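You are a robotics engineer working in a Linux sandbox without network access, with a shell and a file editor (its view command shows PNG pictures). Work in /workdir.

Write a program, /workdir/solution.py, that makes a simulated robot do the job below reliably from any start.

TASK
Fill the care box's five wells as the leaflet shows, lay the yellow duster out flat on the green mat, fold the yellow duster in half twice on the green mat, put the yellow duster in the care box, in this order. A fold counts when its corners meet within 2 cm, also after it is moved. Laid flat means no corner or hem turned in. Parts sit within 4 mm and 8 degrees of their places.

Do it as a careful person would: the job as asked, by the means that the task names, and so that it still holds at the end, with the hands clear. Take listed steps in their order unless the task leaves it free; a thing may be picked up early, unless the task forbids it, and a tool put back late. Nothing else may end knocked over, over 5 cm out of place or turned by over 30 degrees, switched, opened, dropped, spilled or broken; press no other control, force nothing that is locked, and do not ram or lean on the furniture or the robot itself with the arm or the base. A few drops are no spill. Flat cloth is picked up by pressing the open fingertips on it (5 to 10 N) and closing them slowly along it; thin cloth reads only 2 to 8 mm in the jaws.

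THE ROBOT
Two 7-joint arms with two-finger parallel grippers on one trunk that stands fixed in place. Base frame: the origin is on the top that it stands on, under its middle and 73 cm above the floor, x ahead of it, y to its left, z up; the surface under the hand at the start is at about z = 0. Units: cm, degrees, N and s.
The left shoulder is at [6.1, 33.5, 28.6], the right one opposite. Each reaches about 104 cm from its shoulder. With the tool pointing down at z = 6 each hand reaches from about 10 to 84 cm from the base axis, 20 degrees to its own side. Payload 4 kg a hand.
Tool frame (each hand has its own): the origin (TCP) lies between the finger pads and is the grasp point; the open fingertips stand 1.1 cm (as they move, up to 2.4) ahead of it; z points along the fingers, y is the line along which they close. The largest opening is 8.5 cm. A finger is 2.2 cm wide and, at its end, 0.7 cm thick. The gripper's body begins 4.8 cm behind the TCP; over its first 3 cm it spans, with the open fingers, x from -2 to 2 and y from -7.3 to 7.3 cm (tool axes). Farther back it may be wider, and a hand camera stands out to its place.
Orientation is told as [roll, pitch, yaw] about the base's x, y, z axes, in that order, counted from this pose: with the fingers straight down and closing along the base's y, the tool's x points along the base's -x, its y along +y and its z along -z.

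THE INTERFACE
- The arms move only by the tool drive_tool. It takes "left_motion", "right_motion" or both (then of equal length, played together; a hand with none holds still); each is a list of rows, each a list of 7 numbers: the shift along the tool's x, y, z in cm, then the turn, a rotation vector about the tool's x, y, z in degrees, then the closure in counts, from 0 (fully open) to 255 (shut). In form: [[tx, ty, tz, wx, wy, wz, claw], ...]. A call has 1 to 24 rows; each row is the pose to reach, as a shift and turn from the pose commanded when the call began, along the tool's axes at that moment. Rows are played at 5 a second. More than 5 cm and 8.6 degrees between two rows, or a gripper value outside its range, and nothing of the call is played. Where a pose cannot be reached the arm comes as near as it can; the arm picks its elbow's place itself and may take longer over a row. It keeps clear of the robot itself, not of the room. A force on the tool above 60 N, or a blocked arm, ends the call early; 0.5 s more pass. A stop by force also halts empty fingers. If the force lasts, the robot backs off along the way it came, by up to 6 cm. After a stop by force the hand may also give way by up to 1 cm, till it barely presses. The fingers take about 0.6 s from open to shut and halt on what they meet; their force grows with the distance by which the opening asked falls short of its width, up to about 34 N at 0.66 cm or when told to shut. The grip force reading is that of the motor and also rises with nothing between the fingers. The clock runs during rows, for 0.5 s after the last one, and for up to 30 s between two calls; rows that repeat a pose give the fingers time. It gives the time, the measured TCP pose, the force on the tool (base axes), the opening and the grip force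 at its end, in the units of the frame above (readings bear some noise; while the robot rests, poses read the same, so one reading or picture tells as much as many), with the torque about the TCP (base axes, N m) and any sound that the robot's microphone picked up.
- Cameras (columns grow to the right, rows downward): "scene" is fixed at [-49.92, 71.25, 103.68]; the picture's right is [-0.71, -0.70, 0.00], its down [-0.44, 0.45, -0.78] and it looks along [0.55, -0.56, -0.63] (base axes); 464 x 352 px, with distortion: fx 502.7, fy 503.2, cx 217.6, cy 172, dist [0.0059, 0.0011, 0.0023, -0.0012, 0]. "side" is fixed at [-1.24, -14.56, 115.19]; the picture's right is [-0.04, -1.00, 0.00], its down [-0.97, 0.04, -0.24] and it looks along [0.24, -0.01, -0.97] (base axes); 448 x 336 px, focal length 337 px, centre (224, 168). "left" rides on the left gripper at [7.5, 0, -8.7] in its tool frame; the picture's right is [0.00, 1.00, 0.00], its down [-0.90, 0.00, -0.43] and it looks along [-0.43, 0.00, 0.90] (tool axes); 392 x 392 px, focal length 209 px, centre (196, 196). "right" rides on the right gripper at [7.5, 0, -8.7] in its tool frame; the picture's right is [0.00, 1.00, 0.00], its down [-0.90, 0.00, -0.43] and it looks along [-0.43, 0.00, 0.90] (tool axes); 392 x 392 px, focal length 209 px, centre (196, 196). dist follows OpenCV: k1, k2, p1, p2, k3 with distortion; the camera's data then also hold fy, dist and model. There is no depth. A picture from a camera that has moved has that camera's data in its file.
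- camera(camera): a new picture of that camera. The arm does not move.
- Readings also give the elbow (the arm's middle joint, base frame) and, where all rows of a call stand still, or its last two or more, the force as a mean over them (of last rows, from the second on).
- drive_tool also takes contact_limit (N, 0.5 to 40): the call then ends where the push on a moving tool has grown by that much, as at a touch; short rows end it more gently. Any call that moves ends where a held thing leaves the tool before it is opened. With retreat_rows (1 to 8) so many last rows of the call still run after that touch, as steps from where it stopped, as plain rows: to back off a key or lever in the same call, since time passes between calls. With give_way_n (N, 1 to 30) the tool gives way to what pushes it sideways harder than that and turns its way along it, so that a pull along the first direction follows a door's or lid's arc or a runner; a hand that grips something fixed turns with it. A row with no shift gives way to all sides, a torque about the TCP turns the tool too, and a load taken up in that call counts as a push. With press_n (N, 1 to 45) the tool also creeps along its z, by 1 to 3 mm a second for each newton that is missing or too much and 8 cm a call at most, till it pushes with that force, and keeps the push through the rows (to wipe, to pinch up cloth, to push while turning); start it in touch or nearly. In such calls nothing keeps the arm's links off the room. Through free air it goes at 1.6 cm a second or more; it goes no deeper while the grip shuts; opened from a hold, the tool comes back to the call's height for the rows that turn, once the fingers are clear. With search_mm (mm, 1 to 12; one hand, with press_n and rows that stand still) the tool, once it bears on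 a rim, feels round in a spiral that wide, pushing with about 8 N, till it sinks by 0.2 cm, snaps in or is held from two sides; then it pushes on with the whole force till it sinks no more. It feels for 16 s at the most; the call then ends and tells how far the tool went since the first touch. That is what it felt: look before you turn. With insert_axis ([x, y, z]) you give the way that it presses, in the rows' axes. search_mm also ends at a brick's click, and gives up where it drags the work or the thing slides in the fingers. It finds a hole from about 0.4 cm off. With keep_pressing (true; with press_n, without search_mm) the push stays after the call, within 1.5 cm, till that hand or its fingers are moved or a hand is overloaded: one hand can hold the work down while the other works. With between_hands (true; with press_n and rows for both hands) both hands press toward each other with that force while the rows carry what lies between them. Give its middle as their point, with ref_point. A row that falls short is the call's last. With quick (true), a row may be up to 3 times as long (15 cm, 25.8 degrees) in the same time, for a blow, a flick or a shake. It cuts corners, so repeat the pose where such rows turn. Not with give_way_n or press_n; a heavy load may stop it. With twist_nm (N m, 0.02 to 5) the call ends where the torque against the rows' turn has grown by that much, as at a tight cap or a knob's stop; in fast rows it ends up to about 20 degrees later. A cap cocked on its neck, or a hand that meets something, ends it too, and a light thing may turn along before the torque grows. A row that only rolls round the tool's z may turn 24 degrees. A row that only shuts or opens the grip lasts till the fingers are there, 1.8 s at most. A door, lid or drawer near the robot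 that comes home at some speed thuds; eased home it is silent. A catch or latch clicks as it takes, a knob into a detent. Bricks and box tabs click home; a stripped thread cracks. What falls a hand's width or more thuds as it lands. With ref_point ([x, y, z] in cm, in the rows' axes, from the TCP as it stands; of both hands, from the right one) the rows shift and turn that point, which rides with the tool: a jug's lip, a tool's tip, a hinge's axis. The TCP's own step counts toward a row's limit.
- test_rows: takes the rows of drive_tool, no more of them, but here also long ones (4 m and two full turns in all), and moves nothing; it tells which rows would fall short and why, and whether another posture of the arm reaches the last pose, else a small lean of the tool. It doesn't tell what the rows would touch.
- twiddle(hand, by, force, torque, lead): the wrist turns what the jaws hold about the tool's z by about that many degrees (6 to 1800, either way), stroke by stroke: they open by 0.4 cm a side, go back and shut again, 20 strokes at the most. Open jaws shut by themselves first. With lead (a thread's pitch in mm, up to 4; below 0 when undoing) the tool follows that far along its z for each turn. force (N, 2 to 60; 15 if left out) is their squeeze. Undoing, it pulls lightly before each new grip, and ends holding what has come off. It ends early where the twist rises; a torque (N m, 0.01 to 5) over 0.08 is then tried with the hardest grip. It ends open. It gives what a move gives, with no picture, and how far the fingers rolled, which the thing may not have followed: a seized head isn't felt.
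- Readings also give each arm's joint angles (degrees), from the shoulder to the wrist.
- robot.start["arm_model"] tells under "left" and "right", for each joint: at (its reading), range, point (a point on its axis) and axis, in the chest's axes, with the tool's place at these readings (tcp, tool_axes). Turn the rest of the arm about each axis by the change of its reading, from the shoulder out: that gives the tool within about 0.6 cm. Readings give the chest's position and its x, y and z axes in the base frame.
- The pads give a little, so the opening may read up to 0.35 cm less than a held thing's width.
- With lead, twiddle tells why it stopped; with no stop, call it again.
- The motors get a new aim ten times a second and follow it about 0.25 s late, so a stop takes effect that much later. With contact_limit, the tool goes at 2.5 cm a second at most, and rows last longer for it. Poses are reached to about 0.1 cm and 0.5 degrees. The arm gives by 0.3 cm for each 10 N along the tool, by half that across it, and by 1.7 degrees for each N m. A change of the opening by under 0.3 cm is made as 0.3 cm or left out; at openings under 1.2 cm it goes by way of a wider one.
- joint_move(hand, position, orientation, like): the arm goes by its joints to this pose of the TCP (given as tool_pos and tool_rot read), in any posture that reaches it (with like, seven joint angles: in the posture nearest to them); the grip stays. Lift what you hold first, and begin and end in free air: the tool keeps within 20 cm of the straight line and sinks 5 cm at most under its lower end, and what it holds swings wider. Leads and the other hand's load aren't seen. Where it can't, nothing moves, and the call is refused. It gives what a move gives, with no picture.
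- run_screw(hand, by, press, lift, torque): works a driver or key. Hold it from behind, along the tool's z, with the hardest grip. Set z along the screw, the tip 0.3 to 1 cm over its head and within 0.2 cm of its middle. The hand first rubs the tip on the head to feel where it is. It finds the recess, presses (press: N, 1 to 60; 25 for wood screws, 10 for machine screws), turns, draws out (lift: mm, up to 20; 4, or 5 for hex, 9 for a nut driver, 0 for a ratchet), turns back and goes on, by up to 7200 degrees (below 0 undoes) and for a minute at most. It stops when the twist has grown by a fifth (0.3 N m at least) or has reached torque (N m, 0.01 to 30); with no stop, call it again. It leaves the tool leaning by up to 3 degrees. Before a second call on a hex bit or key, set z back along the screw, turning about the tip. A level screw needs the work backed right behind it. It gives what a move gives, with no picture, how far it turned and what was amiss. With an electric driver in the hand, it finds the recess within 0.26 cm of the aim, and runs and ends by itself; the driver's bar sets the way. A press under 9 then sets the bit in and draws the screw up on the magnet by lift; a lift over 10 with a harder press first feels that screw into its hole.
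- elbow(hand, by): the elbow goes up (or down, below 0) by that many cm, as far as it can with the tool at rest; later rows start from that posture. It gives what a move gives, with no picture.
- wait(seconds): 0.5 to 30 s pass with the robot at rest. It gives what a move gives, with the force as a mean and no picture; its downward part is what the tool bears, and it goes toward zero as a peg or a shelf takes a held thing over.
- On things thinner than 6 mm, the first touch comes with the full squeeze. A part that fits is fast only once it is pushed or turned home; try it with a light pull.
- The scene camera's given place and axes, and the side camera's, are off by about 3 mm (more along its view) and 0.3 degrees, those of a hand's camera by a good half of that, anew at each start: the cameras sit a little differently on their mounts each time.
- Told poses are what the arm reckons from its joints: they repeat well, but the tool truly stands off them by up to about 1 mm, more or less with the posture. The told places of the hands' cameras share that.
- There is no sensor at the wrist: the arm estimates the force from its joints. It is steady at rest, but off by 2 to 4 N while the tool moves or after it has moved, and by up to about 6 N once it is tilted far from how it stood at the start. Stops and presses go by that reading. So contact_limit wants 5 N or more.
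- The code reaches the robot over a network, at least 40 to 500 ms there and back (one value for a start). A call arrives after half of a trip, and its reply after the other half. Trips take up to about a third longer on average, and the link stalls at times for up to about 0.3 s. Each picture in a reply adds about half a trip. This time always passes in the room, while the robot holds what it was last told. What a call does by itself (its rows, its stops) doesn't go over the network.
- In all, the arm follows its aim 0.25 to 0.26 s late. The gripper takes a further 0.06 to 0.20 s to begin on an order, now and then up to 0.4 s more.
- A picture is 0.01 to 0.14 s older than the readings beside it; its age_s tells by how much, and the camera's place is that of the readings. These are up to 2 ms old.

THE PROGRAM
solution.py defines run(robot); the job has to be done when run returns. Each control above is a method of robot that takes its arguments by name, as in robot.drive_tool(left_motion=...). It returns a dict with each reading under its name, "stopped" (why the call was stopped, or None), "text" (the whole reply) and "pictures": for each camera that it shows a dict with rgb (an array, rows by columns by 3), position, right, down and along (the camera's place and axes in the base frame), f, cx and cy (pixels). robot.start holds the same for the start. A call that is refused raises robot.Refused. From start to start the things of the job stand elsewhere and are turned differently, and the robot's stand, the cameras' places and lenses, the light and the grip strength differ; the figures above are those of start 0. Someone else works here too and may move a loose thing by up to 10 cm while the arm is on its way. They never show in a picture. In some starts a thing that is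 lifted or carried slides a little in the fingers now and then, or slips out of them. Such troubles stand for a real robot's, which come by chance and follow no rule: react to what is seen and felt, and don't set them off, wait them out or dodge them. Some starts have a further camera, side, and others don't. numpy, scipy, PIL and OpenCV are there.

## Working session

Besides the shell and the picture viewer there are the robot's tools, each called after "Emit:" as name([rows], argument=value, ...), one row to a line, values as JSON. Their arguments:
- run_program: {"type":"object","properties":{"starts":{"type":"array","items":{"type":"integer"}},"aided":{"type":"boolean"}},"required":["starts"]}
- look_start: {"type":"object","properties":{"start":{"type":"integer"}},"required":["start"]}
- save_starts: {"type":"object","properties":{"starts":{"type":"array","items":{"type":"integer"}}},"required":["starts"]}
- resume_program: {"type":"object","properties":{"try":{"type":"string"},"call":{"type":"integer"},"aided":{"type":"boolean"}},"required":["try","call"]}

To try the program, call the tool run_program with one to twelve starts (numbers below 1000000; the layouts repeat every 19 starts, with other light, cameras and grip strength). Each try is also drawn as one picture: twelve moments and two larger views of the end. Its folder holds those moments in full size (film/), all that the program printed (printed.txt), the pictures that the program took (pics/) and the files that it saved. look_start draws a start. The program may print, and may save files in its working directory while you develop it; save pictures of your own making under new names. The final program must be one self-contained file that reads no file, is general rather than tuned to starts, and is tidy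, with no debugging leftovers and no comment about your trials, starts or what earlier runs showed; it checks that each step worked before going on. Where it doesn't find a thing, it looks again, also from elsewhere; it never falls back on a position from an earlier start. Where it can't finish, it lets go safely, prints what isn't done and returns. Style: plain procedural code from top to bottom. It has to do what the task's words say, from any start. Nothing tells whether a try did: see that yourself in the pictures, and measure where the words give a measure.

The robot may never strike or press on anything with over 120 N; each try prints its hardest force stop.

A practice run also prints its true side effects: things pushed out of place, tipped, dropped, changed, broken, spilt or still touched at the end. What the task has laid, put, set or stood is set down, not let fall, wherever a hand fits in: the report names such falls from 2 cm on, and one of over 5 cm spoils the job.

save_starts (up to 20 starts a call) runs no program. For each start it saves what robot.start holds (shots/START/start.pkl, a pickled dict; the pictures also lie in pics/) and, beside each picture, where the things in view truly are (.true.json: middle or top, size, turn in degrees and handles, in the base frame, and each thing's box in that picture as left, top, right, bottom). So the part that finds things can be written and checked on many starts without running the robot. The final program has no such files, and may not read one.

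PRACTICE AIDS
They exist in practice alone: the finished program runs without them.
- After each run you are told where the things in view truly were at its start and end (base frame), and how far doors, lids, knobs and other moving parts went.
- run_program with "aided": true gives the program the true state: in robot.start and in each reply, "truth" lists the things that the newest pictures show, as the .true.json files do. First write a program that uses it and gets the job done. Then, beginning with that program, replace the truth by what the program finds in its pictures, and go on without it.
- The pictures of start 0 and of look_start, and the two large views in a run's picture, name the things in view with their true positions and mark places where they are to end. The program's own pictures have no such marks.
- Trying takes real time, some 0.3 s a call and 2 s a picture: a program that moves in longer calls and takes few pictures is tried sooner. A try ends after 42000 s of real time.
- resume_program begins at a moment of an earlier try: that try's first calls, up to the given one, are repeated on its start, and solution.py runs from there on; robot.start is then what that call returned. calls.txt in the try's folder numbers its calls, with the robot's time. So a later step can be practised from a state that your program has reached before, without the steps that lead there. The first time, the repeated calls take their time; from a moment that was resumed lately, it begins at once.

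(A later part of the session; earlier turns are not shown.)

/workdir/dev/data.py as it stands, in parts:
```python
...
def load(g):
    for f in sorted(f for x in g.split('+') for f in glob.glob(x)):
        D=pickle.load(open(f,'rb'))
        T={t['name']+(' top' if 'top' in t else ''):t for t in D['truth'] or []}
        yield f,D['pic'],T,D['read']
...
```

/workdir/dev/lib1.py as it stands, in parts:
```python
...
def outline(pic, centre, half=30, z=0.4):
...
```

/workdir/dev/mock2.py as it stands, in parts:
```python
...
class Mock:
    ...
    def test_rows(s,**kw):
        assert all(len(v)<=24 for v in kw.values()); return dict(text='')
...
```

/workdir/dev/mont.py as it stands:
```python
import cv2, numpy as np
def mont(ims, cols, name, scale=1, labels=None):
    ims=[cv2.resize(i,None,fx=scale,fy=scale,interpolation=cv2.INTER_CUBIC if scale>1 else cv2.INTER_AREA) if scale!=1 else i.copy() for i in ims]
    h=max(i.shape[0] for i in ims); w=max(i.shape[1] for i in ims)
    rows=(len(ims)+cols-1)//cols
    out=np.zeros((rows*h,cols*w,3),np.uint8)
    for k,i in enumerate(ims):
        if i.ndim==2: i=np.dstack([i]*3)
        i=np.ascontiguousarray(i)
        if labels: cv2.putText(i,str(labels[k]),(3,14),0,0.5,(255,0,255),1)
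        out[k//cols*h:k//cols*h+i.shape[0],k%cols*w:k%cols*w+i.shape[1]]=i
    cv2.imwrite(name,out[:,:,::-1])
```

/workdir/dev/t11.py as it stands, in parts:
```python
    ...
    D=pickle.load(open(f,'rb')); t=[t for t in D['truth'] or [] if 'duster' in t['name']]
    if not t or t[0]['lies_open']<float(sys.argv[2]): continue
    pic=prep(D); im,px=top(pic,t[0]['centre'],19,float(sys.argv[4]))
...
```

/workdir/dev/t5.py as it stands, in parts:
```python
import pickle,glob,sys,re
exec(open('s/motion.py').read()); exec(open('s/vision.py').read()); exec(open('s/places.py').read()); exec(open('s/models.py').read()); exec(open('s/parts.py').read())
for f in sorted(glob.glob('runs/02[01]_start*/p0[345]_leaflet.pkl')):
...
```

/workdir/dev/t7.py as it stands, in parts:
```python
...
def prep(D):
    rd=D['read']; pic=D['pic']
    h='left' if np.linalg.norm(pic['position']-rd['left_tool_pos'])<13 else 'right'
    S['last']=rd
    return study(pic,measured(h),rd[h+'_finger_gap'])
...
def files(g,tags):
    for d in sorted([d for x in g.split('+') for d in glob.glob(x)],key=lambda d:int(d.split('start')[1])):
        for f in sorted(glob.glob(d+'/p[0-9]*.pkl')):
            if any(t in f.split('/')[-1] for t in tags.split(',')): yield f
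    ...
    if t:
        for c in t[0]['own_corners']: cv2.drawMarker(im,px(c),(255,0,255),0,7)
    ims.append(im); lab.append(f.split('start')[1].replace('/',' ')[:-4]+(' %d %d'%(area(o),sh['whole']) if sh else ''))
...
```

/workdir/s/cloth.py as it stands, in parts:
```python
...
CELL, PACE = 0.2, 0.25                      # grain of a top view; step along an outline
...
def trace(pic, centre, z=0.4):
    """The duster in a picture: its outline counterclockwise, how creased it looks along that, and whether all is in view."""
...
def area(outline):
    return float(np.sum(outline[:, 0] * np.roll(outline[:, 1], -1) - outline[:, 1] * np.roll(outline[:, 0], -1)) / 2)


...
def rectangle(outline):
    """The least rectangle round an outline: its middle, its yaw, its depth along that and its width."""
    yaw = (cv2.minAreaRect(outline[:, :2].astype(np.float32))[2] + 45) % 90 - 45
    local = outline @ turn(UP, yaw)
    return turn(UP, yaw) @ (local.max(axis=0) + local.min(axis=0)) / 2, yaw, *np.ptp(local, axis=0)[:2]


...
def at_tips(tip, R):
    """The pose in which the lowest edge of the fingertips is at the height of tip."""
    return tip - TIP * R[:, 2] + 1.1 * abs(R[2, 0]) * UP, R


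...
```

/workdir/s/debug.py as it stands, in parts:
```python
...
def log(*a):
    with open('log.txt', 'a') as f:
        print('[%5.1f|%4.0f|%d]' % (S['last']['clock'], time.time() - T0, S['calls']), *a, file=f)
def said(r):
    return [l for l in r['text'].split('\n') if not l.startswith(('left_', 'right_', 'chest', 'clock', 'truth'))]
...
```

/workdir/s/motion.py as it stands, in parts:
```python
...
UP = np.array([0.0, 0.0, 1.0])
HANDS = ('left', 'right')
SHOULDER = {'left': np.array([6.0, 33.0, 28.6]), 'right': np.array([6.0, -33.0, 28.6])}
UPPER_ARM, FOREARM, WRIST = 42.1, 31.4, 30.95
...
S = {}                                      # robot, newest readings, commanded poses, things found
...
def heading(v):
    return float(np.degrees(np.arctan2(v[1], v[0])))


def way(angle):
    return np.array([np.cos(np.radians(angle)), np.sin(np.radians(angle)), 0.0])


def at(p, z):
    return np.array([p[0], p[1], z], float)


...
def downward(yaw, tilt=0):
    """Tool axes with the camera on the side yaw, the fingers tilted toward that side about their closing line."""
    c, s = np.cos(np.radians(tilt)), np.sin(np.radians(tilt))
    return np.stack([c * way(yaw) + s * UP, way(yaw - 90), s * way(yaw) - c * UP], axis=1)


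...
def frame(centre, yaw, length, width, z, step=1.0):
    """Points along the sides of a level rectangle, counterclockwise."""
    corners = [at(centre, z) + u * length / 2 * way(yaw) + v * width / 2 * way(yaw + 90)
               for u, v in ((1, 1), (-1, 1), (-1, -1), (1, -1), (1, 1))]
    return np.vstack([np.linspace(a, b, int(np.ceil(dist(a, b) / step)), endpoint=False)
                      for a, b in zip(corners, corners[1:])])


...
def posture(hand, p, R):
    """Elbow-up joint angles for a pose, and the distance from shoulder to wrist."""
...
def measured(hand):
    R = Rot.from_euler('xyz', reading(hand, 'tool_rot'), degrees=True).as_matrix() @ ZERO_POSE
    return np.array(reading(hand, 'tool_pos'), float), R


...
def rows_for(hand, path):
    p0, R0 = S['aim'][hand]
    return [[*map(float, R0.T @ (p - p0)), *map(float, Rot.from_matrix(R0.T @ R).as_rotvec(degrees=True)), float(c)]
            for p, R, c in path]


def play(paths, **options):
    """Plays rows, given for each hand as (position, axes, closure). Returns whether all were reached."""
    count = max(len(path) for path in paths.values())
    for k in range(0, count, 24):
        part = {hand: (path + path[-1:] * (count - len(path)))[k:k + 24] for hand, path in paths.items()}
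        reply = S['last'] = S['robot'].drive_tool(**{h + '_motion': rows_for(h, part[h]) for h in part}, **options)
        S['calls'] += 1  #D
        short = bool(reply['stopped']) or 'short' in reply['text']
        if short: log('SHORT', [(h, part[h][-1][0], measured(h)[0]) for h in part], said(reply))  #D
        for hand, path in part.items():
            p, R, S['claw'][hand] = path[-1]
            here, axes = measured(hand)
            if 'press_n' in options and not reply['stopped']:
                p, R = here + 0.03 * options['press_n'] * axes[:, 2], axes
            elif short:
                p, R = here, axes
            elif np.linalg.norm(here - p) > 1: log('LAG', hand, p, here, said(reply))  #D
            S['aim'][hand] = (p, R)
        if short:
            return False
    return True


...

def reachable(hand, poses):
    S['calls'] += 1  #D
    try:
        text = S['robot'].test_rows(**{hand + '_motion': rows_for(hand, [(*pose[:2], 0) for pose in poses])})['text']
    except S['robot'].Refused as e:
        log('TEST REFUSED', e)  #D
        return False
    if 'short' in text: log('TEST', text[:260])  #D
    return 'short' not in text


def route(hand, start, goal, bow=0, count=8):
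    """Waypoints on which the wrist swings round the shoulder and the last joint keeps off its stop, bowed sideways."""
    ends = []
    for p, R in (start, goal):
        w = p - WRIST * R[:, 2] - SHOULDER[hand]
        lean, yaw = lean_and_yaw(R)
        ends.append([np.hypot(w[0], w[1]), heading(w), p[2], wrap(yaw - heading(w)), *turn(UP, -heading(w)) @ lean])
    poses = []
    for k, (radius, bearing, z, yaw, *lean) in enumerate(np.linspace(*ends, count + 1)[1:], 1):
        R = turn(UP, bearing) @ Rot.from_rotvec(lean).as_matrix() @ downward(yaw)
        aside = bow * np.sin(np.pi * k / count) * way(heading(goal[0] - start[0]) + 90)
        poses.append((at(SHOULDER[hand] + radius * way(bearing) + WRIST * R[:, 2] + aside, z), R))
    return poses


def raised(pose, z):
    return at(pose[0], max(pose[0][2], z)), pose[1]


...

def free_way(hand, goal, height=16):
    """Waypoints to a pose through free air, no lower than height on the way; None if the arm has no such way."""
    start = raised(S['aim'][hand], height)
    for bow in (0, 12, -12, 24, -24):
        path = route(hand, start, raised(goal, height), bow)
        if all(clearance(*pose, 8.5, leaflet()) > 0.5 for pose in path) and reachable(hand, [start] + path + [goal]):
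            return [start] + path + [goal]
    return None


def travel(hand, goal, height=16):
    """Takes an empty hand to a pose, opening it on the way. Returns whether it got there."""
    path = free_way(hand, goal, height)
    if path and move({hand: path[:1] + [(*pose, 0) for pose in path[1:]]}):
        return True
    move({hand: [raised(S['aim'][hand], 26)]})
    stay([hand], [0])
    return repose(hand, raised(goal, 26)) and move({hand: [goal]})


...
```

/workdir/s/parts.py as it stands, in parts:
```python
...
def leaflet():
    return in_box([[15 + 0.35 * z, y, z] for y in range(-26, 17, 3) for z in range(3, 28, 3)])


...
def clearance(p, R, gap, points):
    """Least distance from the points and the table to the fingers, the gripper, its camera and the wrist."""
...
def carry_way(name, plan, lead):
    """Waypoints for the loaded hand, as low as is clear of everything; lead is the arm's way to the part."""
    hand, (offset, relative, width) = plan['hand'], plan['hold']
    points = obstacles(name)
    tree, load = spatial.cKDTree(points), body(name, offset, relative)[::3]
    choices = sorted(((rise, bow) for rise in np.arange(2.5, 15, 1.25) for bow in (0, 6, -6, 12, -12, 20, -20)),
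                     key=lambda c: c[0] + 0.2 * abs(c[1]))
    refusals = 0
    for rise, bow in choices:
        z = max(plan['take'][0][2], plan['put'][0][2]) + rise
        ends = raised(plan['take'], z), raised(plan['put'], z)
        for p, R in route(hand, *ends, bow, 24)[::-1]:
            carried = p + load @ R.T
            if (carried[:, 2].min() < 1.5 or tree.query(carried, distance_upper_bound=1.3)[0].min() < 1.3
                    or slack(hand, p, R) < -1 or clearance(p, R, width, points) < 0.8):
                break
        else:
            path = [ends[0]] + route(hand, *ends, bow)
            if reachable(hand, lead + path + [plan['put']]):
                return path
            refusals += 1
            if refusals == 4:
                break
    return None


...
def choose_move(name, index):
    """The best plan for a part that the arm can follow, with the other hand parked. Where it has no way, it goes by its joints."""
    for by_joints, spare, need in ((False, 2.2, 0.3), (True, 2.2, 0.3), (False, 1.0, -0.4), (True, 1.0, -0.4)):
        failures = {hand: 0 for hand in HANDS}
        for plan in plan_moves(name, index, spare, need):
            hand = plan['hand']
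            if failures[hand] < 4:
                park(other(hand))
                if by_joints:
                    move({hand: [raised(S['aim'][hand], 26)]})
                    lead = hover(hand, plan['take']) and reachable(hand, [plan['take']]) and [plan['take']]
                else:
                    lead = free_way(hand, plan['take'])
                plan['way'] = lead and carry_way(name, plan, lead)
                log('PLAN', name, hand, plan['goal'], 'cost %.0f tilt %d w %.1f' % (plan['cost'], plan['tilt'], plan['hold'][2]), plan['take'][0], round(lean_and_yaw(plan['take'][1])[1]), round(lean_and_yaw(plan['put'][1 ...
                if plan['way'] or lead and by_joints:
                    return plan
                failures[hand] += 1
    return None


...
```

View /workdir/v/a.png

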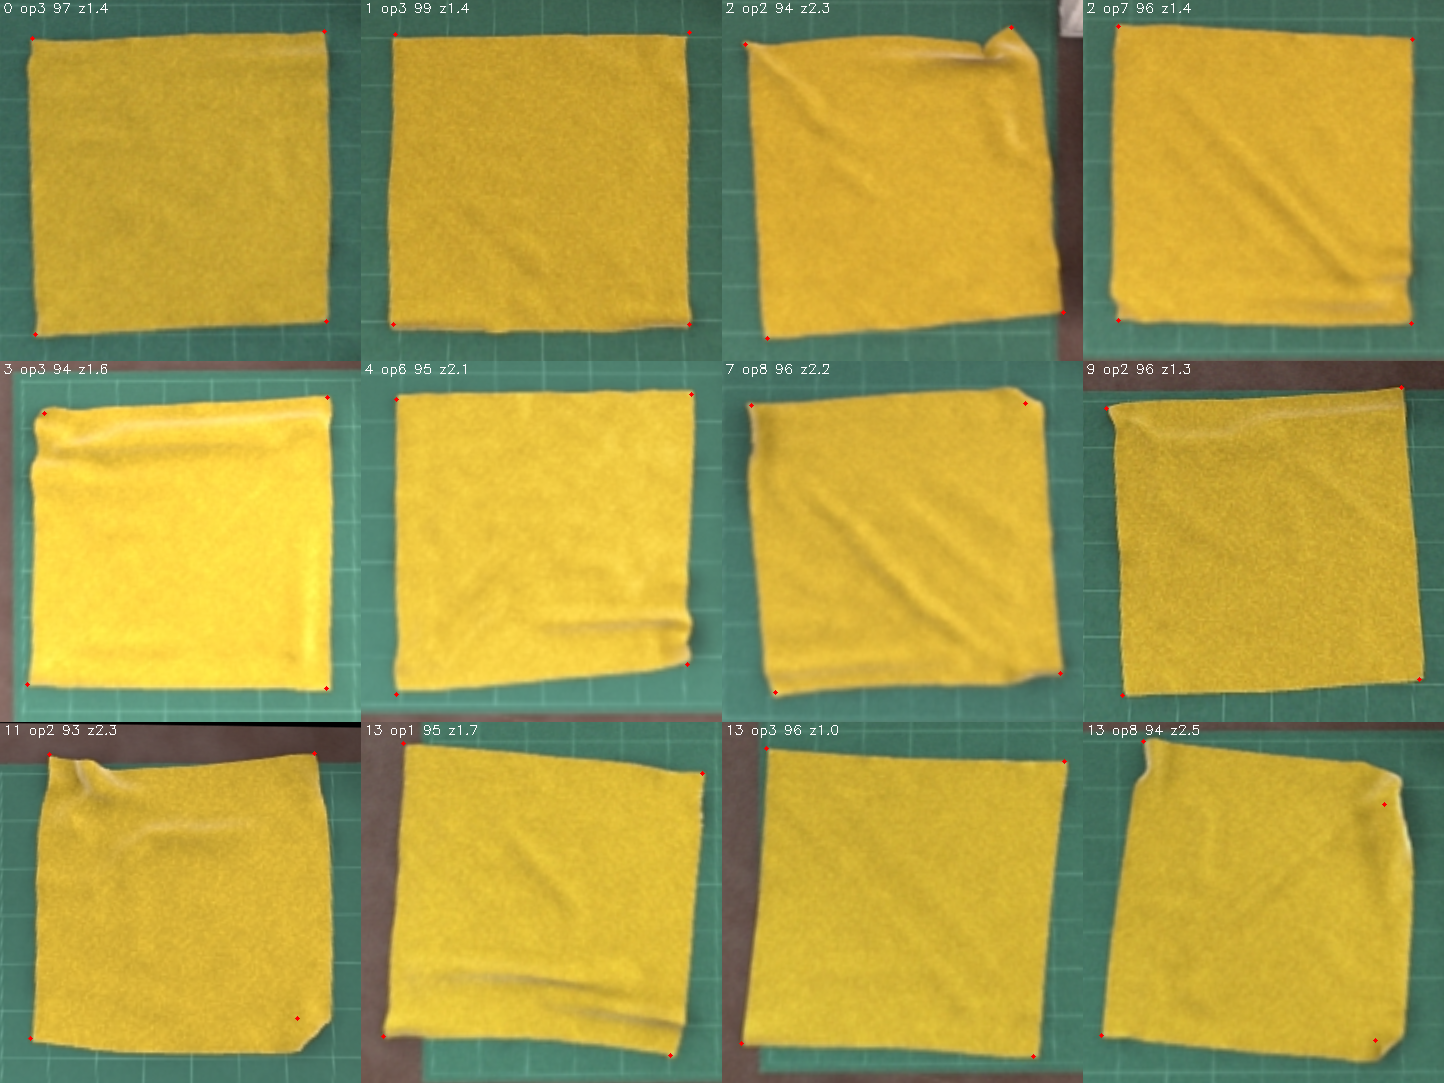

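```bash
cd /workdir; grep -h -B1 -A4 "TEST" runs/024_start0/log.txt | cut -c1-330 | head -14; echo; grep -c "TEST" runs/024_start*/log.txt | tr '\n' ' '; echo; grep -hE "SHORT|LAG|REFUSED|ASKEW" runs/024_start*/log.txt | cut -c1-330 | sed -E 's/array//g' | head -40
```

```text
[321.2|2112|114] TURN [49.58 28.9   0.3 ] [23.63 31.92  0.3 ] span 26.1 spin 96 to 180 cost 18 (-6, 0) (-6, 0)
[327.2|2124|117] TEST right hand would fall short: row 9, 10 (row 9: the arm would meet the other arm; short by 4.8 cm and 0.0 degrees; no clear posture reaches the last pose from here; it does with the tool turned by [15.0, -2.0, 0.0] degrees about the base axes)
[327.2|2126|118] TEST right hand would fall short: row 9, 10 (row 9: the arm would meet the other arm; short by 5.3 cm and 0.0 degrees; no clear posture reaches the last pose from here; it does with the tool turned by [15.0, -2.0, 0.0] degrees about the base axes)
[327.2|2128|119] TEST right hand would fall short: row 9, 10 (row 9: the arm would meet the other arm; short by 4.6 cm and 0.0 degrees; no clear posture reaches the last pose from here; it does with the tool turned by [15.0, -2.0, 0.0] degrees about the base axes)
[327.2|2130|120] TEST right hand would fall short: row 9, 10 (row 9: the arm would meet the other arm; short by 6.5 cm and 0.0 degrees; no clear posture reaches the last pose from here; it does with the tool turned by [15.0, -2.0, 0.0] degrees about the base axes)
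[327.2|2132|121] TEST right hand would fall short: row 8, 9, 10 (row 8: the arm would meet the other arm; short by 4.7 cm and 0.0 degrees; no clear posture reaches the last pose from here; it does with the tool turned by [15.0, -2.0, 0.0] degrees about the base axes)
[331.9|2137|123] REFUSED right [23.63 31.92 26.  ] it found no way there; nothing moved
[331.9|2138|123] DRAG [28.99  6.81  0.3 ] cost 4 56
[344.6|2180|128] pinched [0.0] [0.0]
[354.1|2226|132] pinched [0.2] [0.2]

runs/024_start0/log.txt:5 runs/024_start1/log.txt:0 runs/024_start11/log.txt:0 runs/024_start12/log.txt:10 runs/024_start13/log.txt:5 runs/024_start2/log.txt:10 runs/024_start3/log.txt:0 runs/024_start4/log.txt:5 runs/024_start5/log.txt:20 runs/024_start6/log.txt:10 runs/024_start7/log.txt:0 runs/024_start9/log.txt:0 
[ 32.2|  78|12] ASKEW left [25.04, 41.4, 36.27] F [-1.0, -0.2, -0.9] gap 8.52 gf 0.0 q [ 31 -28  31 113  14  84  -3]
[116.9| 785|40] SHORT [('left', ([15.97, 27.08, 35.57]), ([15.68, 17.74, 35.75]))] ["left joints allow a turn about the tool's z of: [360.0, -140.0]", "stopped in row 7 (left hand): the force on the tool changed by as much as was asked; the commanded pose now lies on the row's line, as far along as the tool got"]
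[208.0|1499|64] SHORT [('left', ([62.56, 28.53, 32.57]), ([62.57, 24.85, 32.28]))] ["left joints allow a turn about the tool's z of: [130.0, -250.0]", "stopped in row 9 (left hand): the force on the tool changed by as much as was asked; the commanded pose now lies on the row's line, as far along as the tool got"]
[331.9|2137|123] REFUSED right [23.63 31.92 26.  ] it found no way there; nothing moved
[406.6|2566|153] SHORT [('left', ([15.33, 28.71, 34.09]), ([15.43, 22.71, 34.2 ]))] ["left joints allow a turn about the tool's z of: [220.0, -180.0]", "stopped in row 14 (left hand): the force on the tool changed by as much as was asked; the commanded pose now lies on the row's line, as far along as the tool got"]
[449.7|2763|169] SHORT [('left', ([62.45, 28.53, 32.56]), ([62.37, 23.71, 32.34]))] ["left joints allow a turn about the tool's z of: [280.0, -100.0]", "stopped in row 6 (left hand): the force on the tool changed by as much as was asked; the commanded pose now lies on the row's line, as far along as the tool got"]
[ 29.3|  76|12] ASKEW left [25.5, 46.41, 36.22] F [-0.8, 2.5, 1.5] gap 8.53 gf 0.0 q [ 27 -26  40 110  15  82  10]
[111.2| 762|48] SHORT [('left', ([62.88, 33.29, 32.56]), ([62.98, 31.79, 32.56]))] ["left joints allow a turn about the tool's z of: [130.0, -250.0]", 'stopped in row 11 (left hand): the held thing left the tool; the commanded pose is now the measured one']
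[200.1|1594|80] SHORT [('left', ([14.64, 33.14, 34.15]), ([14.7 , 27.71, 34.14]))] ["left joints allow a turn about the tool's z of: [270.0, -150.0]", "stopped in row 15 (left hand): the force on the tool changed by as much as was asked; the commanded pose now lies on the row's line, as far along as the tool got"]
[ 24.5|  59|12] ASKEW left [20.15, 61.57, 36.23] F [0.2, 0.8, -0.8] gap 8.52 gf 0.1 q [ 13 -12  72 100   4  80  58]
[ 99.6| 580|44] SHORT [('left', ([14.63, 46.9 , 35.59]), ([14.72, 44.25, 35.52]))] ["left joints allow a turn about the tool's z of: [260.0, -190.0]", "stopped in row 21 (left hand): the force on the tool changed by as much as was asked; the commanded pose now lies on the row's line, as far along as the tool got"]
[101.0| 591|45] SHORT [('left', ([14.54, 53.73, 35.55]), ([14.71, 45.25, 35.54]))] ["left joints allow a turn about the tool's z of: [260.0, -200.0]", "stopped in row 4 (left hand): the force on the tool changed by as much as was asked; the commanded pose now lies on the row's line, as far along as the tool got"]
[102.4| 603|46] SHORT [('left', ([14.54, 53.73, 35.55]), ([14.66, 46.3 , 35.5 ]))] ["left joints allow a turn about the tool's z of: [260.0, -200.0]", "stopped in row 5 (left hand): the force on the tool changed by as much as was asked; the commanded pose now lies on the row's line, as far along as the tool got"]
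[106.4| 643|47] LAG right [54.88 20.54  3.55] [54.78 21.51  4.  ] ["left joints allow a turn about the tool's z of: [250.0, -200.0]", "right joints allow a turn about the tool's z of: [160.0, -210.0]"]
[137.6| 830|63] SHORT [('left', ([55.89, 46.94,  4.96]), ([55.76, 46.85,  4.64])), ('right', ([59.24, 25.09,  5.08]), ([59.03, 25.  ,  4.71]))] ["left joints allow a turn about the tool's z of: [280.0, -170.0]", "right joints allow a turn about the tool's z of: [170.0, -200.0]", 'stopped in row 5 (right hand)
[181.5|1263|77] SHORT [('left', ([15.33, 49.68, 33.02]), ([15.05, 41.71, 32.61]))] ["left joints allow a turn about the tool's z of: [220.0, -140.0]", "stopped in row 8 (left hand): the force on the tool changed by as much as was asked; the commanded pose now lies on the row's line, as far along as the tool got"]
[280.1|1842|120] ASKEW left [28.48, 28.45, 42.24] F [-0.7, 0.8, -0.3] gap 8.52 gf 0.0 q [-58 -26 -36  98 -18  95  21]
[372.6|2541|156] SHORT [('left', ([15.6 , 49.03, 33.95]), ([15.44, 40.88, 34.05]))] ["left joints allow a turn about the tool's z of: [170.0, -160.0]", "stopped in row 10 (left hand): the force on the tool changed by as much as was asked; the commanded pose now lies on the row's line, as far along as the tool got"]
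[422.3|2810|176] SHORT [('left', ([57.68, 48.62, 32.63]), ([57.79, 45.15, 32.35]))] ["left joints allow a turn about the tool's z of: [300.0, -90.0]", "stopped in row 12 (left hand): the force on the tool changed by as much as was asked; the commanded pose now lies on the row's line, as far along as the tool got"]
[464.5|3026|192] SHORT [('left', ([57.57, 48.62, 32.55]), ([57.7 , 44.31, 32.5 ]))] ["left joints allow a turn about the tool's z of: [290.0, -90.0]", "stopped in row 7 (left hand): the force on the tool changed by as much as was asked; the commanded pose now lies on the row's line, as far along as the tool got"]
[477.4|3078|199] ASKEW left [28.49, 28.38, 42.28] F [-1.2, 1.1, -0.1] gap 8.52 gf 0.1 q [-53 -25 -35  99 -16  94  18]
[ 60.2| 330|29] ASKEW left [35.61, 38.51, 42.1] F [-0.1, -0.1, -0.7] gap 8.51 gf 0.1 q [ 70 -22  54  94  20  91 -16]
[ 87.5| 513|40] SHORT [('left', ([17.07, 54.11, 32.86]), ([17.01, 50.58, 32.83]))] ["left joints allow a turn about the tool's z of: [280.0, -170.0]", "stopped in row 16 (left hand): the force on the tool changed by as much as was asked; the commanded pose now lies on the row's line, as far along as the tool got"]
[ 90.0| 535|41] SHORT [('left', ([17.07, 54.11, 32.86]), ([17.1 , 53.61, 32.81]))] ["left joints allow a turn about the tool's z of: [270.0, -170.0]", "stopped in row 8 (left hand): the force on the tool changed by as much as was asked; the commanded pose now lies on the row's line, as far along as the tool got"]
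[127.2| 774|57] SHORT [('left', ([63.2 , 54.01, 32.85]), ([63.42, 45.23, 32.78]))] ["left joints allow a turn about the tool's z of: [270.0, -110.0]", "stopped in row 5 (left hand): the force on the tool changed by as much as was asked; the commanded pose now lies on the row's line, as far along as the tool got"]
[160.9| 959|82] ASKEW left [-5.25, 58.77, 41.73] F [-0.9, -1.2, 0.1] gap 8.51 gf 0.1 q [-13 -33  62  90  21 102  77]
[207.3|1091|114] REFUSED left [34.65  0.47 42.34] it found no way there; nothing moved
[210.5|1105|124] REFUSED left [34.56  0.46 42.34] it found no way there; nothing moved
[ 29.5|  70|12] ASKEW left [20.2, 51.54, 36.2] F [0.6, -1.0, -0.6] gap 8.53 gf 0.1 q [ 22 -32  45 110  19  86  19]
[103.8| 525|41] SHORT [('left', ([62.24, 44.72, 36.47]), ([62.12, 42.5 , 36.41]))] ["left joints allow a turn about the tool's z of: [300.0, -80.0]", "stopped in row 15 (left hand): the force on the tool changed by as much as was asked; the commanded pose now lies on the row's line, as far along as the tool got"]
[231.9|1159|112] REFUSED right [29.19 31.55 26.  ] it found no way there; nothing moved
[337.9|1876|157] SHORT [('left', ([14.98, 40.22, 33.24]), ([14.82, 29.63, 33.12]))] ["left joints allow a turn about the tool's z of: [220.0, -130.0]", "stopped in row 5 (left hand): the force on the tool changed by as much as was asked; the commanded pose now lies on the row's line, as far along as the tool got"]
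[ 23.9|  58|12] ASKEW left [24.92, 56.49, 36.4] F [0.8, -3.6, -0.6] gap 8.52 gf 0.0 q [ 19 -16  59 103   9  80  39]
[111.6| 778|44] SHORT [('left', ([62.87, 43.49, 32.58]), ([62.87, 37.63, 32.34]))] ["left joints allow a turn about the tool's z of: [130.0, -260.0]", "stopped in row 5 (left hand): the force on the tool changed by as much as was asked; the commanded pose now lies on the row's line, as far along as the tool got"]
[113.8| 800|45] SHORT [('left', ([62.87, 43.49, 32.58]), ([62.92, 40.19, 32.46]))] ["left joints allow a turn about the tool's z of: [120.0, -260.0]", "stopped in row 8 (left hand): the force on the tool changed by as much as was asked; the commanded pose now lies on the row's line, as far along as the tool got"]
[162.2|1155|65] SHORT [('left', ([15.82, 44.52, 33.01]), ([15.76, 34.04, 32.8 ]))] ["left joints allow a turn about the tool's z of: [220.0, -90.0]", "stopped in row 3 (left hand): the force on the tool changed by as much as was asked; the commanded pose now lies on the row's line, as far along as the tool got"]
[233.1|1540|93] SHORT [('left', ([62.57, 43.49, 32.56]), ([62.39, 38.91, 32.56]))] ["left joints allow a turn about the tool's z of: [290.0, -90.0]", "stopped in row 6 (left hand): the force on the tool changed by as much as was asked; the commanded pose now lies on the row's line, as far along as the tool got"]
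[234.4|1551|94] SHORT [('left', ([62.57, 43.49, 32.56]), ([62.43, 39.19, 32.64]))] ["left joints allow a turn about the tool's z of: [290.0, -90.0]", "stopped in row 3 (left hand): the force on the tool changed by as much as was asked; the commanded pose now lies on the row's line, as far along as the tool got"]
[235.9|1563|95] SHORT [('left', ([62.57, 43.49, 32.56]), ([62.52, 39.84, 32.6 ]))] ["left joints allow a turn about the tool's z of: [290.0, -100.0]", "stopped in row 4 (left hand): the force on the tool changed by as much as was asked; the commanded pose now lies on the row's line, as far along as the tool got"]
[307.4|1925|130] SHORT [('left', ([62.84, 34.08, 32.91]), ([48.6 , 28.58, 33.38])), ('right', ([62.24, 10.46, 32.97]), ([60.32,  8.64, 33.63]))] ['left hand out of reach, approached as far as the arm can: row 15 (row 15: joint 6, 7 at its end (1 is at the shoulder); short by 3.3 cm and 6.0 degrees)', "left jo
```

```bash
cd /workdir; cat > dev/t12.py <<'EOF'
import re,glob
exec(open('dev/t7.py').read().split("if __name__")[0])
def skeleton(hand,p,R):
    q=np.radians(posture(hand,p,R)[0]); w=p-WRIST*R[:,2]
    e=SHOULDER[hand]+UPPER_ARM*(np.sin(q[1])*way(heading(w-SHOULDER[hand]))+np.cos(q[1])*UP)
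    return dict(hand=np.linspace(p-10*R[:,2],w,8),fore=np.linspace(w,e,10),upper=np.linspace(e,SHOULDER[hand],12),base=np.linspace(SHOULDER[hand],at(SHOULDER[hand],0),6))
out=[]
for f in sorted(glob.glob('runs/02[34]_start*/log.txt')):
    L=open(f).read().split('\n')
    for i,l in enumerate(L):
        g=re.search(r'TURN \[(.*?)\] \[(.*?)\] .* \((-?\d+), (-?\d+)\) \((-?\d+), (-?\d+)\)',l)
        if not g: continue
        P={h:at_tips(np.array([float(x) for x in g[1+k].split()]),downward(int(g[3+2*k]),int(g[4+2*k]))) for k,h in enumerate(HANDS)}
        best=(99,)
        for dz in (0,7):
            A,B=(skeleton(h,P[h][0]+dz*UP,P[h][1]) for h in HANDS)
            for a in A:
                for b in B: best=min(best,(round(np.linalg.norm(A[a][:,None]-B[b],axis=2).min(),1),a,b))
        bad='meet the other' in L[i+1]
        out.append((best,bad,f[5:16],P['left'][0][:2].round().tolist(),P['right'][0][:2].round().tolist(),g[3],g[4],g[5],g[6], re.findall(r'short by ([\d.]+)',L[i+1])[:1] if bad else ''))
for o in sorted(out):
    if o[0][0]<19 or o[1]: print(*o)
EOF
python3 dev/t12.py
```

```text
(np.float64(6.2), 'upper', 'fore') True 024_start5/ [52.0, 48.0] [26.0, 46.0] 1 0 61 24 ['3.3']
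(np.float64(7.9), 'upper', 'fore') True 024_start0/ [50.0, 29.0] [24.0, 32.0] -6 0 -6 0 ['4.8']
(np.float64(9.6), 'upper', 'fore') False 024_start3/ [44.0, 34.0] [20.0, 27.0] 17 0 17 0 
(np.float64(11.0), 'upper', 'fore') True 024_start13 [56.0, 37.0] [29.0, 32.0] 12 0 12 0 ['0.9']
(np.float64(11.1), 'upper', 'fore') False 024_start7/ [61.0, 32.0] [33.0, 31.0] -1 0 6 0 
(np.float64(11.3), 'upper', 'fore') True 024_start5/ [53.0, 22.0] [26.0, 24.0] -2 0 -2 0 ['0.7']
(np.float64(11.4), 'upper', 'fore') True 024_start4/ [44.0, 36.0] [18.0, 39.0] -6 0 -36 -16 ['3.0']
(np.float64(11.4), 'upper', 'fore') True 024_start5/ [55.0, 47.0] [33.0, 32.0] 65 0 -3 8 ['4.8']
(np.float64(12.7), 'fore', 'fore') False 024_start7/ [34.0, -1.0] [53.0, 2.0] -10 0 136 0 
(np.float64(12.7), 'upper', 'fore') False 024_start7/ [31.0, 45.0] [21.0, 29.0] -44 0 4 0 
(np.float64(13.4), 'fore', 'fore') False 024_start7/ [54.0, 5.0] [34.0, 8.0] -9 0 -9 0 
(np.float64(13.8), 'upper', 'fore') False 024_start11 [55.0, 40.0] [32.0, 31.0] 49 0 -32 0 
(np.float64(14.1), 'fore', 'fore') False 024_start5/ [46.0, 29.0] [24.0, 41.0] -30 0 -60 -24 
(np.float64(14.1), 'upper', 'fore') False 024_start11 [45.0, 32.0] [21.0, 42.0] -24 0 -54 -24 
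(np.float64(14.3), 'upper', 'fore') False 024_start3/ [48.0, 34.0] [23.0, 36.0] -4 0 -34 -16 
(np.float64(15.4), 'fore', 'fore') True 024_start6/ [53.0, 1.0] [32.0, 0.0] 2 0 2 0 ['2.1']
(np.float64(15.4), 'hand', 'hand') False 024_start7/ [41.0, 27.0] [48.0, 14.0] 98 -8 16 0 
(np.float64(15.5), 'hand', 'hand') False 024_start0/ [38.0, 11.0] [46.0, -1.0] 106 -8 17 0 
(np.float64(15.7), 'hand', 'hand') False 024_start11 [35.0, 46.0] [40.0, 32.0] 63 0 54 16 
(np.float64(16.0), 'hand', 'hand') False 024_start6/ [46.0, 10.0] [57.0, 2.0] 134 -16 35 0 
(np.float64(16.2), 'hand', 'hand') False 024_start13 [38.0, 37.0] [30.0, 28.0] 78 -24 4 0 
(np.float64(17.4), 'fore', 'fore') False 024_start1/ [44.0, -3.0] [27.0, 0.0] -63 0 18 8 
(np.float64(17.7), 'fore', 'fore') False 024_start0/ [40.0, 27.0] [45.0, 10.0] 73 0 70 0 
(np.float64(18.2), 'fore', 'fore') False 024_start11 [38.0, 33.0] [37.0, 15.0] 78 0 49 0 
(np.float64(18.3), 'hand', 'hand') False 024_start5/ [26.0, 49.0] [44.0, 39.0] 108 -8 -160 -32 
(np.float64(18.5), 'fore', 'fore') False 024_start6/ [29.0, 25.0] [30.0, 2.0] -72 -8 -87 0 
(np.float64(18.8), 'upper', 'fore') False 024_start4/ [53.0, 53.0] [39.0, 31.0] 54 0 21 8 
(np.float64(19.3), 'fore', 'fore') True 024_start6/ [50.0, 3.0] [26.0, 0.0] 6 0 6 0 ['1.6']
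(np.float64(20.5), 'fore', 'fore') True 024_start2/ [24.0, 9.0] [47.0, 11.0] -175 -8 -175 0 ['0.3']
```

```bash
cd /workdir; cat > dev/t13.py <<'EOF'
exec(open('dev/t7.py').read().split("if __name__")[0])
def corner_places(outline):
    return np.linalg.norm(frame(*rectangle(outline), 0, 99)[:, None] - outline, axis=2).argmin(axis=1)
def sharp(outline, near, far):
    res=[]
    for k in corner_places(outline):
        N=[];d=[]
        for s in (1,-1):
            run=outline[(k+s*np.arange(int(near/PACE),int(far/PACE)))%len(outline),:2]
            n=np.linalg.svd(run-run.mean(0))[2][1]; N.append(n); d.append(n@run.mean(0))
        res.append(at(np.linalg.solve(N,d),0))
    return np.array(res)
for f in files(sys.argv[1],'op,flat'):
    D=pickle.load(open(f,'rb')); t=[t for t in D['truth'] or [] if 'duster' in t['name']]
    if not t or t[0]['lies_open']<float(sys.argv[2]): continue
    pic=prep(D); o=trace(pic,t[0]['centre'])['outline']; C=np.array(t[0]['own_corners'])
    s=f.split('start')[1].split('/')[0]+' '+f.split('/')[-1][4:-4]+' %d A%.0f'%(100*t[0]['lies_open'],area(o))
    q=sharp(o,2,7); Q=sharp(o,2.5,27)
    T=C[[np.argmin(np.linalg.norm(C-c,axis=1)) for c in q]]
    cut=lambda q:np.linalg.norm(q[:,None]-o,axis=2).min(1).round(1)
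    print(s,'loc',cut(q),'glob',cut(Q),'true',np.linalg.norm((T-q)[:,:2],axis=1).round(1),'z',T[:,2],'sides',np.linalg.norm(q-np.roll(q,1,0),axis=1).round(1),np.linalg.norm(T-np.roll(T,1,0),axis=1).round(1), (q-T).mean(0)[:2].round(2))
EOF
python3 dev/t13.py 'runs/024_start*' 0.93
```

```text
0 op3 97 A946 loc [0.6 0.1 0.4 0.4] glob [0.5 0.4 0.5 0.6] true [0.6 0.5 0.1 0.3] z [0.3 0.4 0.3 0.3] sides [31.4 30.7 30.2 30.1] [30.8 31.1 30.7 30.5] [-0.11  0.01]
1 op3 99 A959 loc [0.2 0.4 0.1 0.4] glob [0.2 0.8 0.6 0.7] true [0.6 0.4 0.6 0.7] z [0.6 0.3 0.3 0.3] sides [30.5 30.1 31.6 30. ] [31.  30.6 31.2 30.8] [-0.04  0.34]
2 op2 94 A930 loc [0.3 0.6 0.3 1.8] glob [0.4 0.5 0.5 1.3] true [0.6 0.4 0.2 1.9] z [1.2 0.6 0.3 0.4] sides [29.4 30.7 31.5 30.5] [28.1 31.  31.2 30.5] [ 0.06 -0.45]
2 op7 96 A952 loc [0.3 1.1 0.2 0.4] glob [0.7 1.  0.6 0.3] true [0.2 0.7 0.8 0.4] z [0.3 0.3 0.5 0.4] sides [30.9 30.9 30.8 30.1] [31.  30.9 30.9 29.8] [0.05 0.51]
3 op3 94 A923 loc [0.3 0.3 0.4 0.3] glob [0.5 0.4 0.3 0.4] true [0.5 0.5 0.2 0.2] z [1.5 0.5 0.3 0.3] sides [30.2 28.7 31.2 30.9] [29.9 28.6 31.5 30.7] [ 0.03 -0.03]
4 op6 95 A920 loc [0.4 0.5 0.8 0.4] glob [0.5 0.5 0.7 0.3] true [0.4 0.6 0.1 0.4] z [0.5 0.3 0.4 0.3] sides [31.  30.9 31.  28.9] [31.1 31.1 30.9 28.4] [ 0.34 -0.03]
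7 op8 96 A932 loc [0.2 0.8 0.  1.6] glob [0.5 0.7 0.9 1.6] true [0.7 0.9 0.8 2.4] z [2.  1.2 0.6 0.3] sides [29.9 30.4 31.  29.3] [28.9 30.3 30.1 28.6] [ 0.57 -0.42]
9 op2 96 A954 loc [0.2 0.3 0.7 0.6] glob [0.2 0.6 0.6 0.1] true [1.  0.2 0.6 0.4] z [0.6 0.6 0.3 0.3] sides [30.6 30.6 31.7 31.1] [31.1 30.2 31.2 30.8] [ 0.17 -0.5 ]
11 op2 93 A915 loc [0.2 0.2 1.9 0.2] glob [0.7 0.8 3.  0.8] true [0.6 0.4 4.3 0.4] z [0.5 0.3 0.3 0.3] sides [26.9 30.  30.8 31. ] [27.9 30.  28.2 28. ] [-0.76 -0.89]
13 op1 95 A931 loc [0.3 0.1 0.4 0.2] glob [0.4 0.  0.5 0.4] true [0.4 0.6 0.6 0.4] z [0.1 0.4 0.8 0.5] sides [30.9 30.3 30.6 29.4] [31.6 30.9 30.3 29.9] [ 0.05 -0.25]
13 op3 96 A945 loc [0.4 0.3 0.5 0.3] glob [0.  0.1 0.2 0.1] true [0.2 0.2 0.4 0.2] z [0.3 0.4 0.7 0.3] sides [31.3 30.9 31.2 31.3] [31.3 31.1 30.7 31.2] [-0.03 -0.18]
13 op8 94 A929 loc [0.1 0.3 2.  0.5] glob [0.6 0.6 2.7 1.6] true [1.9 0.2 3.3 3.7] z [0.4 0.5 1.5 0.3] sides [24.3 31.4 31.  31. ] [26.1 31.2 28.9 24.8] [ 0.31 -1.25]
```

```bash
cd /workdir; cp s/cloth.py dev/cloth_v2.py; python3 - <<'EOF'
import re
m=open('s/motion.py').read()
old=m[m.index('def reachable(hand, poses):'):m.index('def route(')]
new='''def reachable(ways):
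    """Whether the hands can go together through their poses."""
    S['calls'] += 1  #D
    try:
        text = S['robot'].test_rows(**{hand + '_motion': rows_for(hand, [(*pose[:2], 0) for pose in poses])
                                       for hand, poses in ways.items()})['text']
    except S['robot'].Refused as e:
        log('TEST REFUSED', e)  #D
        return False
    if 'short' in text: log('TEST', text[:200])  #D
    return 'short' not in text


'''
m=m.replace(old,new)
old=m[m.index('def free_way('):m.index('def travel(')]
new='''def ways_to(hand, goal, height=16, count=8):
    """Lists of waypoints to a pose, clear of the leaflet and no lower than height on the way."""
    start = raised(S['aim'][hand], height)
    for bow in (0, 12, -12, 24, -24):
        path = route(hand, start, raised(goal, height), bow, count)
        if all(clearance(*pose, 8.5, leaflet()) > 0.5 for pose in path):
            yield [start] + path + [goal]


def free_way(hand, goal, height=16):
    """The first way to a pose that the arm can follow, or None."""
    return next((path for path in ways_to(hand, goal, height) if reachable({hand: path})), None)


'''
m=m.replace(old,new)
m=m.replace("said(reply))  #D\n        for hand, path in part.items():","said(reply)[-1][:150])  #D\n        for hand, path in part.items():").replace("log('LAG', hand, p, here, said(reply))","log('LAG', hand, p, here)")
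m=m.replace("log('SHORT', [(h, part[h][-1][0], measured(h)[0]) for h in part], said(reply)[-1][:150])","log('SHORT', *[measured(h)[0] for h in part], ' '.join(l[:130] for l in said(reply) if 'allow a turn' not in l))")
open('s/motion.py','w').write(m)
p=open('s/parts.py').read()
p=p.replace("reachable(hand, lead + path + [plan['put']])","reachable({hand: lead + path + [plan['put']]})").replace("reachable(hand, [plan['take']])","reachable({hand: [plan['take']]})")
open('s/parts.py','w').write(p)
EOF
grep -n "reachable" s/*.py; grep -n "test_rows" -A22 dev/mock2.py | head -60; cat dev/mock3.py
```

```text
s/motion.py:187:def reachable(ways):
s/motion.py:259:    return next((path for path in ways_to(hand, goal, height) if reachable({hand: path})), None)
s/parts.py:166:            if reachable({hand: lead + path + [plan['put']]}):
s/parts.py:189:                    lead = hover(hand, plan['take']) and reachable({hand: [plan['take']]}) and [plan['take']]
61:    def test_rows(s,**kw):
62-        assert all(len(v)<=24 for v in kw.values()); return dict(text='')
63-    def wait(s,seconds): s.t+=seconds; return s.reply()
64-    def camera(s,camera):
65-        s.t+=.3; p,R=s.pose[camera]
66-        pic=dict(position=p+R@EYE,right=R[:,1],down=R@[-.903,0,-.429],along=R@[-.429,0,.903],f=209.4,cx=196.,cy=196.)
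67-        im=np.zeros((392,392,3),np.uint8); im[:]=(110,85,80)
68-        def draw(P,col):
69-            P=P[(P-pic['position'])@pic['along']>2]
70-            if len(P)>2: cv2.fillConvexPoly(im,cv2.convexHull(((project(pic,P)-.5)*16).astype(np.int32)),col,cv2.LINE_8,4)
71-        draw(frame(s.mat,0,42,42,.2),(70,125,100))
72-        draw(np.vstack([frame(s.box,0,28,25,z) for z in (0,3.6)]),(225,190,145))
73-        draw(frame(s.box+[WELL_ROW,0,0],0,6.2,23.4,3),(100,75,70))
74-        for a,r in WELLS: draw(ring(s.box+[WELL_ROW,a,0],r,3,40),(50,38,30))
75-        draw(frame(s.box+[WELL_ROW,SLOT[0],0],0,*SLOT[1:],3),(50,38,30))
76-        for y,c in ((-18,(70,150,120)),(-20.5,(60,90,160))): draw(s.box+[20,y,14]+ring(ORIGIN,1.2,0)[:,[2,0,1]],c)
77-        if hasattr(s,'cloth'): draw(s.cloth,(215,175,40))
78-        P=np.vstack([m+s.skin[k][0]@A.T for k,(m,A) in s.parts.items()]); C=np.vstack([s.col[k] for k in s.parts])
79-        ok=~((np.abs(P-s.box-[WELL_ROW,0,0])<[3,12,3]).all(1)); P,C=P[ok],C[ok]
80-        d=(P-pic['position'])@pic['along']; o=np.argsort(-d); o=o[d[o]>2]; uv=np.floor(project(pic,P[o])).astype(int); ok=((uv>=0)&(uv<391)).all(1); o=o[ok]; uv=uv[ok]
81-        front=np.vstack([s.skin[k][1]@A.T for k,(m,A) in s.parts.items()])[~((np.abs(np.vstack([m+s.skin[k][0]@A.T for k,(m,A) in s.parts.items()])-s.box-[WELL_ROW,0,0])<[3,12,3]).all(1))]
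82-        f=(front[o]*(pic['position']-P[o])).sum(1)>0; o=o[f]; uv=uv[f]
83-        lay=np.zeros_like(im); lay[uv[:,1],uv[:,0]]=C[o]; full=cv2.morphologyEx(lay,cv2.MORPH_CLOSE,np.ones((3,3))); lay=np.where(lay.any(2,keepdims=True),lay,full)
"""planner check: real pictures of run 012, kinematic robot"""
import sys,glob; sys.argv=[0]+sys.argv[1:]
exec(open('/workdir/dev/mock2.py').read().split("if __name__")[0])
def prep(D):
    rd=D['read']; pic=D['pic']; old=S['last']
    h='left' if np.linalg.norm(pic['position']-rd['left_tool_pos'])<13 else 'right'
    S['last']=rd; out=study(pic,measured(h),rd[h+'_finger_gap']); S['last']=old; return out
class M3(Mock):
    def reply(s,*a,**k):
        r=Mock.reply(s,*a,**k)
        for h in HANDS: r[h+'_finger_gap']=max(r[h+'_finger_gap'],.2)
        return r
    def drive_tool(s,**kw):
        if kw.pop('quick',0): return s.reply()
        r=Mock.drive_tool(s,**kw); a,b=(limbs(h,*s.pose[h]) for h in HANDS)
        room=(np.linalg.norm(a[:,None,:3]-b[:,:3],axis=2)-a[:,None,3]-b[:,3]).min()
        if room<1.5: print('ROOM',room,s.t)
        return r
def setup(n):
    r=M3(n,0); begin(r); S['mat']=(at(r.mat,0),0.); S['box']=(r.box,0.); S['parts']={k:seat(k,i) for k,i in {'jar':1,'bottle':0,'green pot':2,'blue pot':3,'cork':4}.items()}
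    for h,y in (('right',-25),('left',15)): repose(h,eye_pose(h,np.array([31,y,46]),0))
    stand_by(); return r
def shape_of(f):
    D=pickle.load(open(f,'rb')); t=[t for t in D['truth'] or [] if 'duster' in t['name']]
    return trace(prep(D),t[0]['centre'] if t else S['mat'][0])
if __name__=='__main__':
    os.makedirs('/tmp/m3',exist_ok=True); os.chdir('/tmp/m3'); os.system('rm -f log.txt')
    for d in sorted(glob.glob('/workdir/runs/'+sys.argv[1]),key=lambda d:int(d.split('start')[1])):
        n=int(d.split('start')[1])
        for f in sorted(glob.glob(d+'/p[0-9]*.pkl')):
            tag=f.split('_')[-1][:-4]
            if tag not in sys.argv[2].split(','): continue
            r=setup(n); sh=shape_of(f); t0=time.time(); t=r.t; log('====',n,tag)
            S.update(held=[] if tag=='heap' else [on_mat(2,-14)] if tag=='op0' else [on_mat(-14,-11),on_mat(-14,12)],trail=90 if tag=='op0' else 0,repeats=int(tag not in('heap','op0')))
            if tag=='heap': ok=drag_out(sh,thin_ends(sh)[0])
            elif tag=='flat': c=corners(sh['outline']); ok=stretch(c[[0,2]]),stretch(c[[1,3]])
            else: ok=lay_out(sh)
            print(n,tag,ok,'%.1f/%.0f'%(time.time()-t0,r.t-t),end=' | ')
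```

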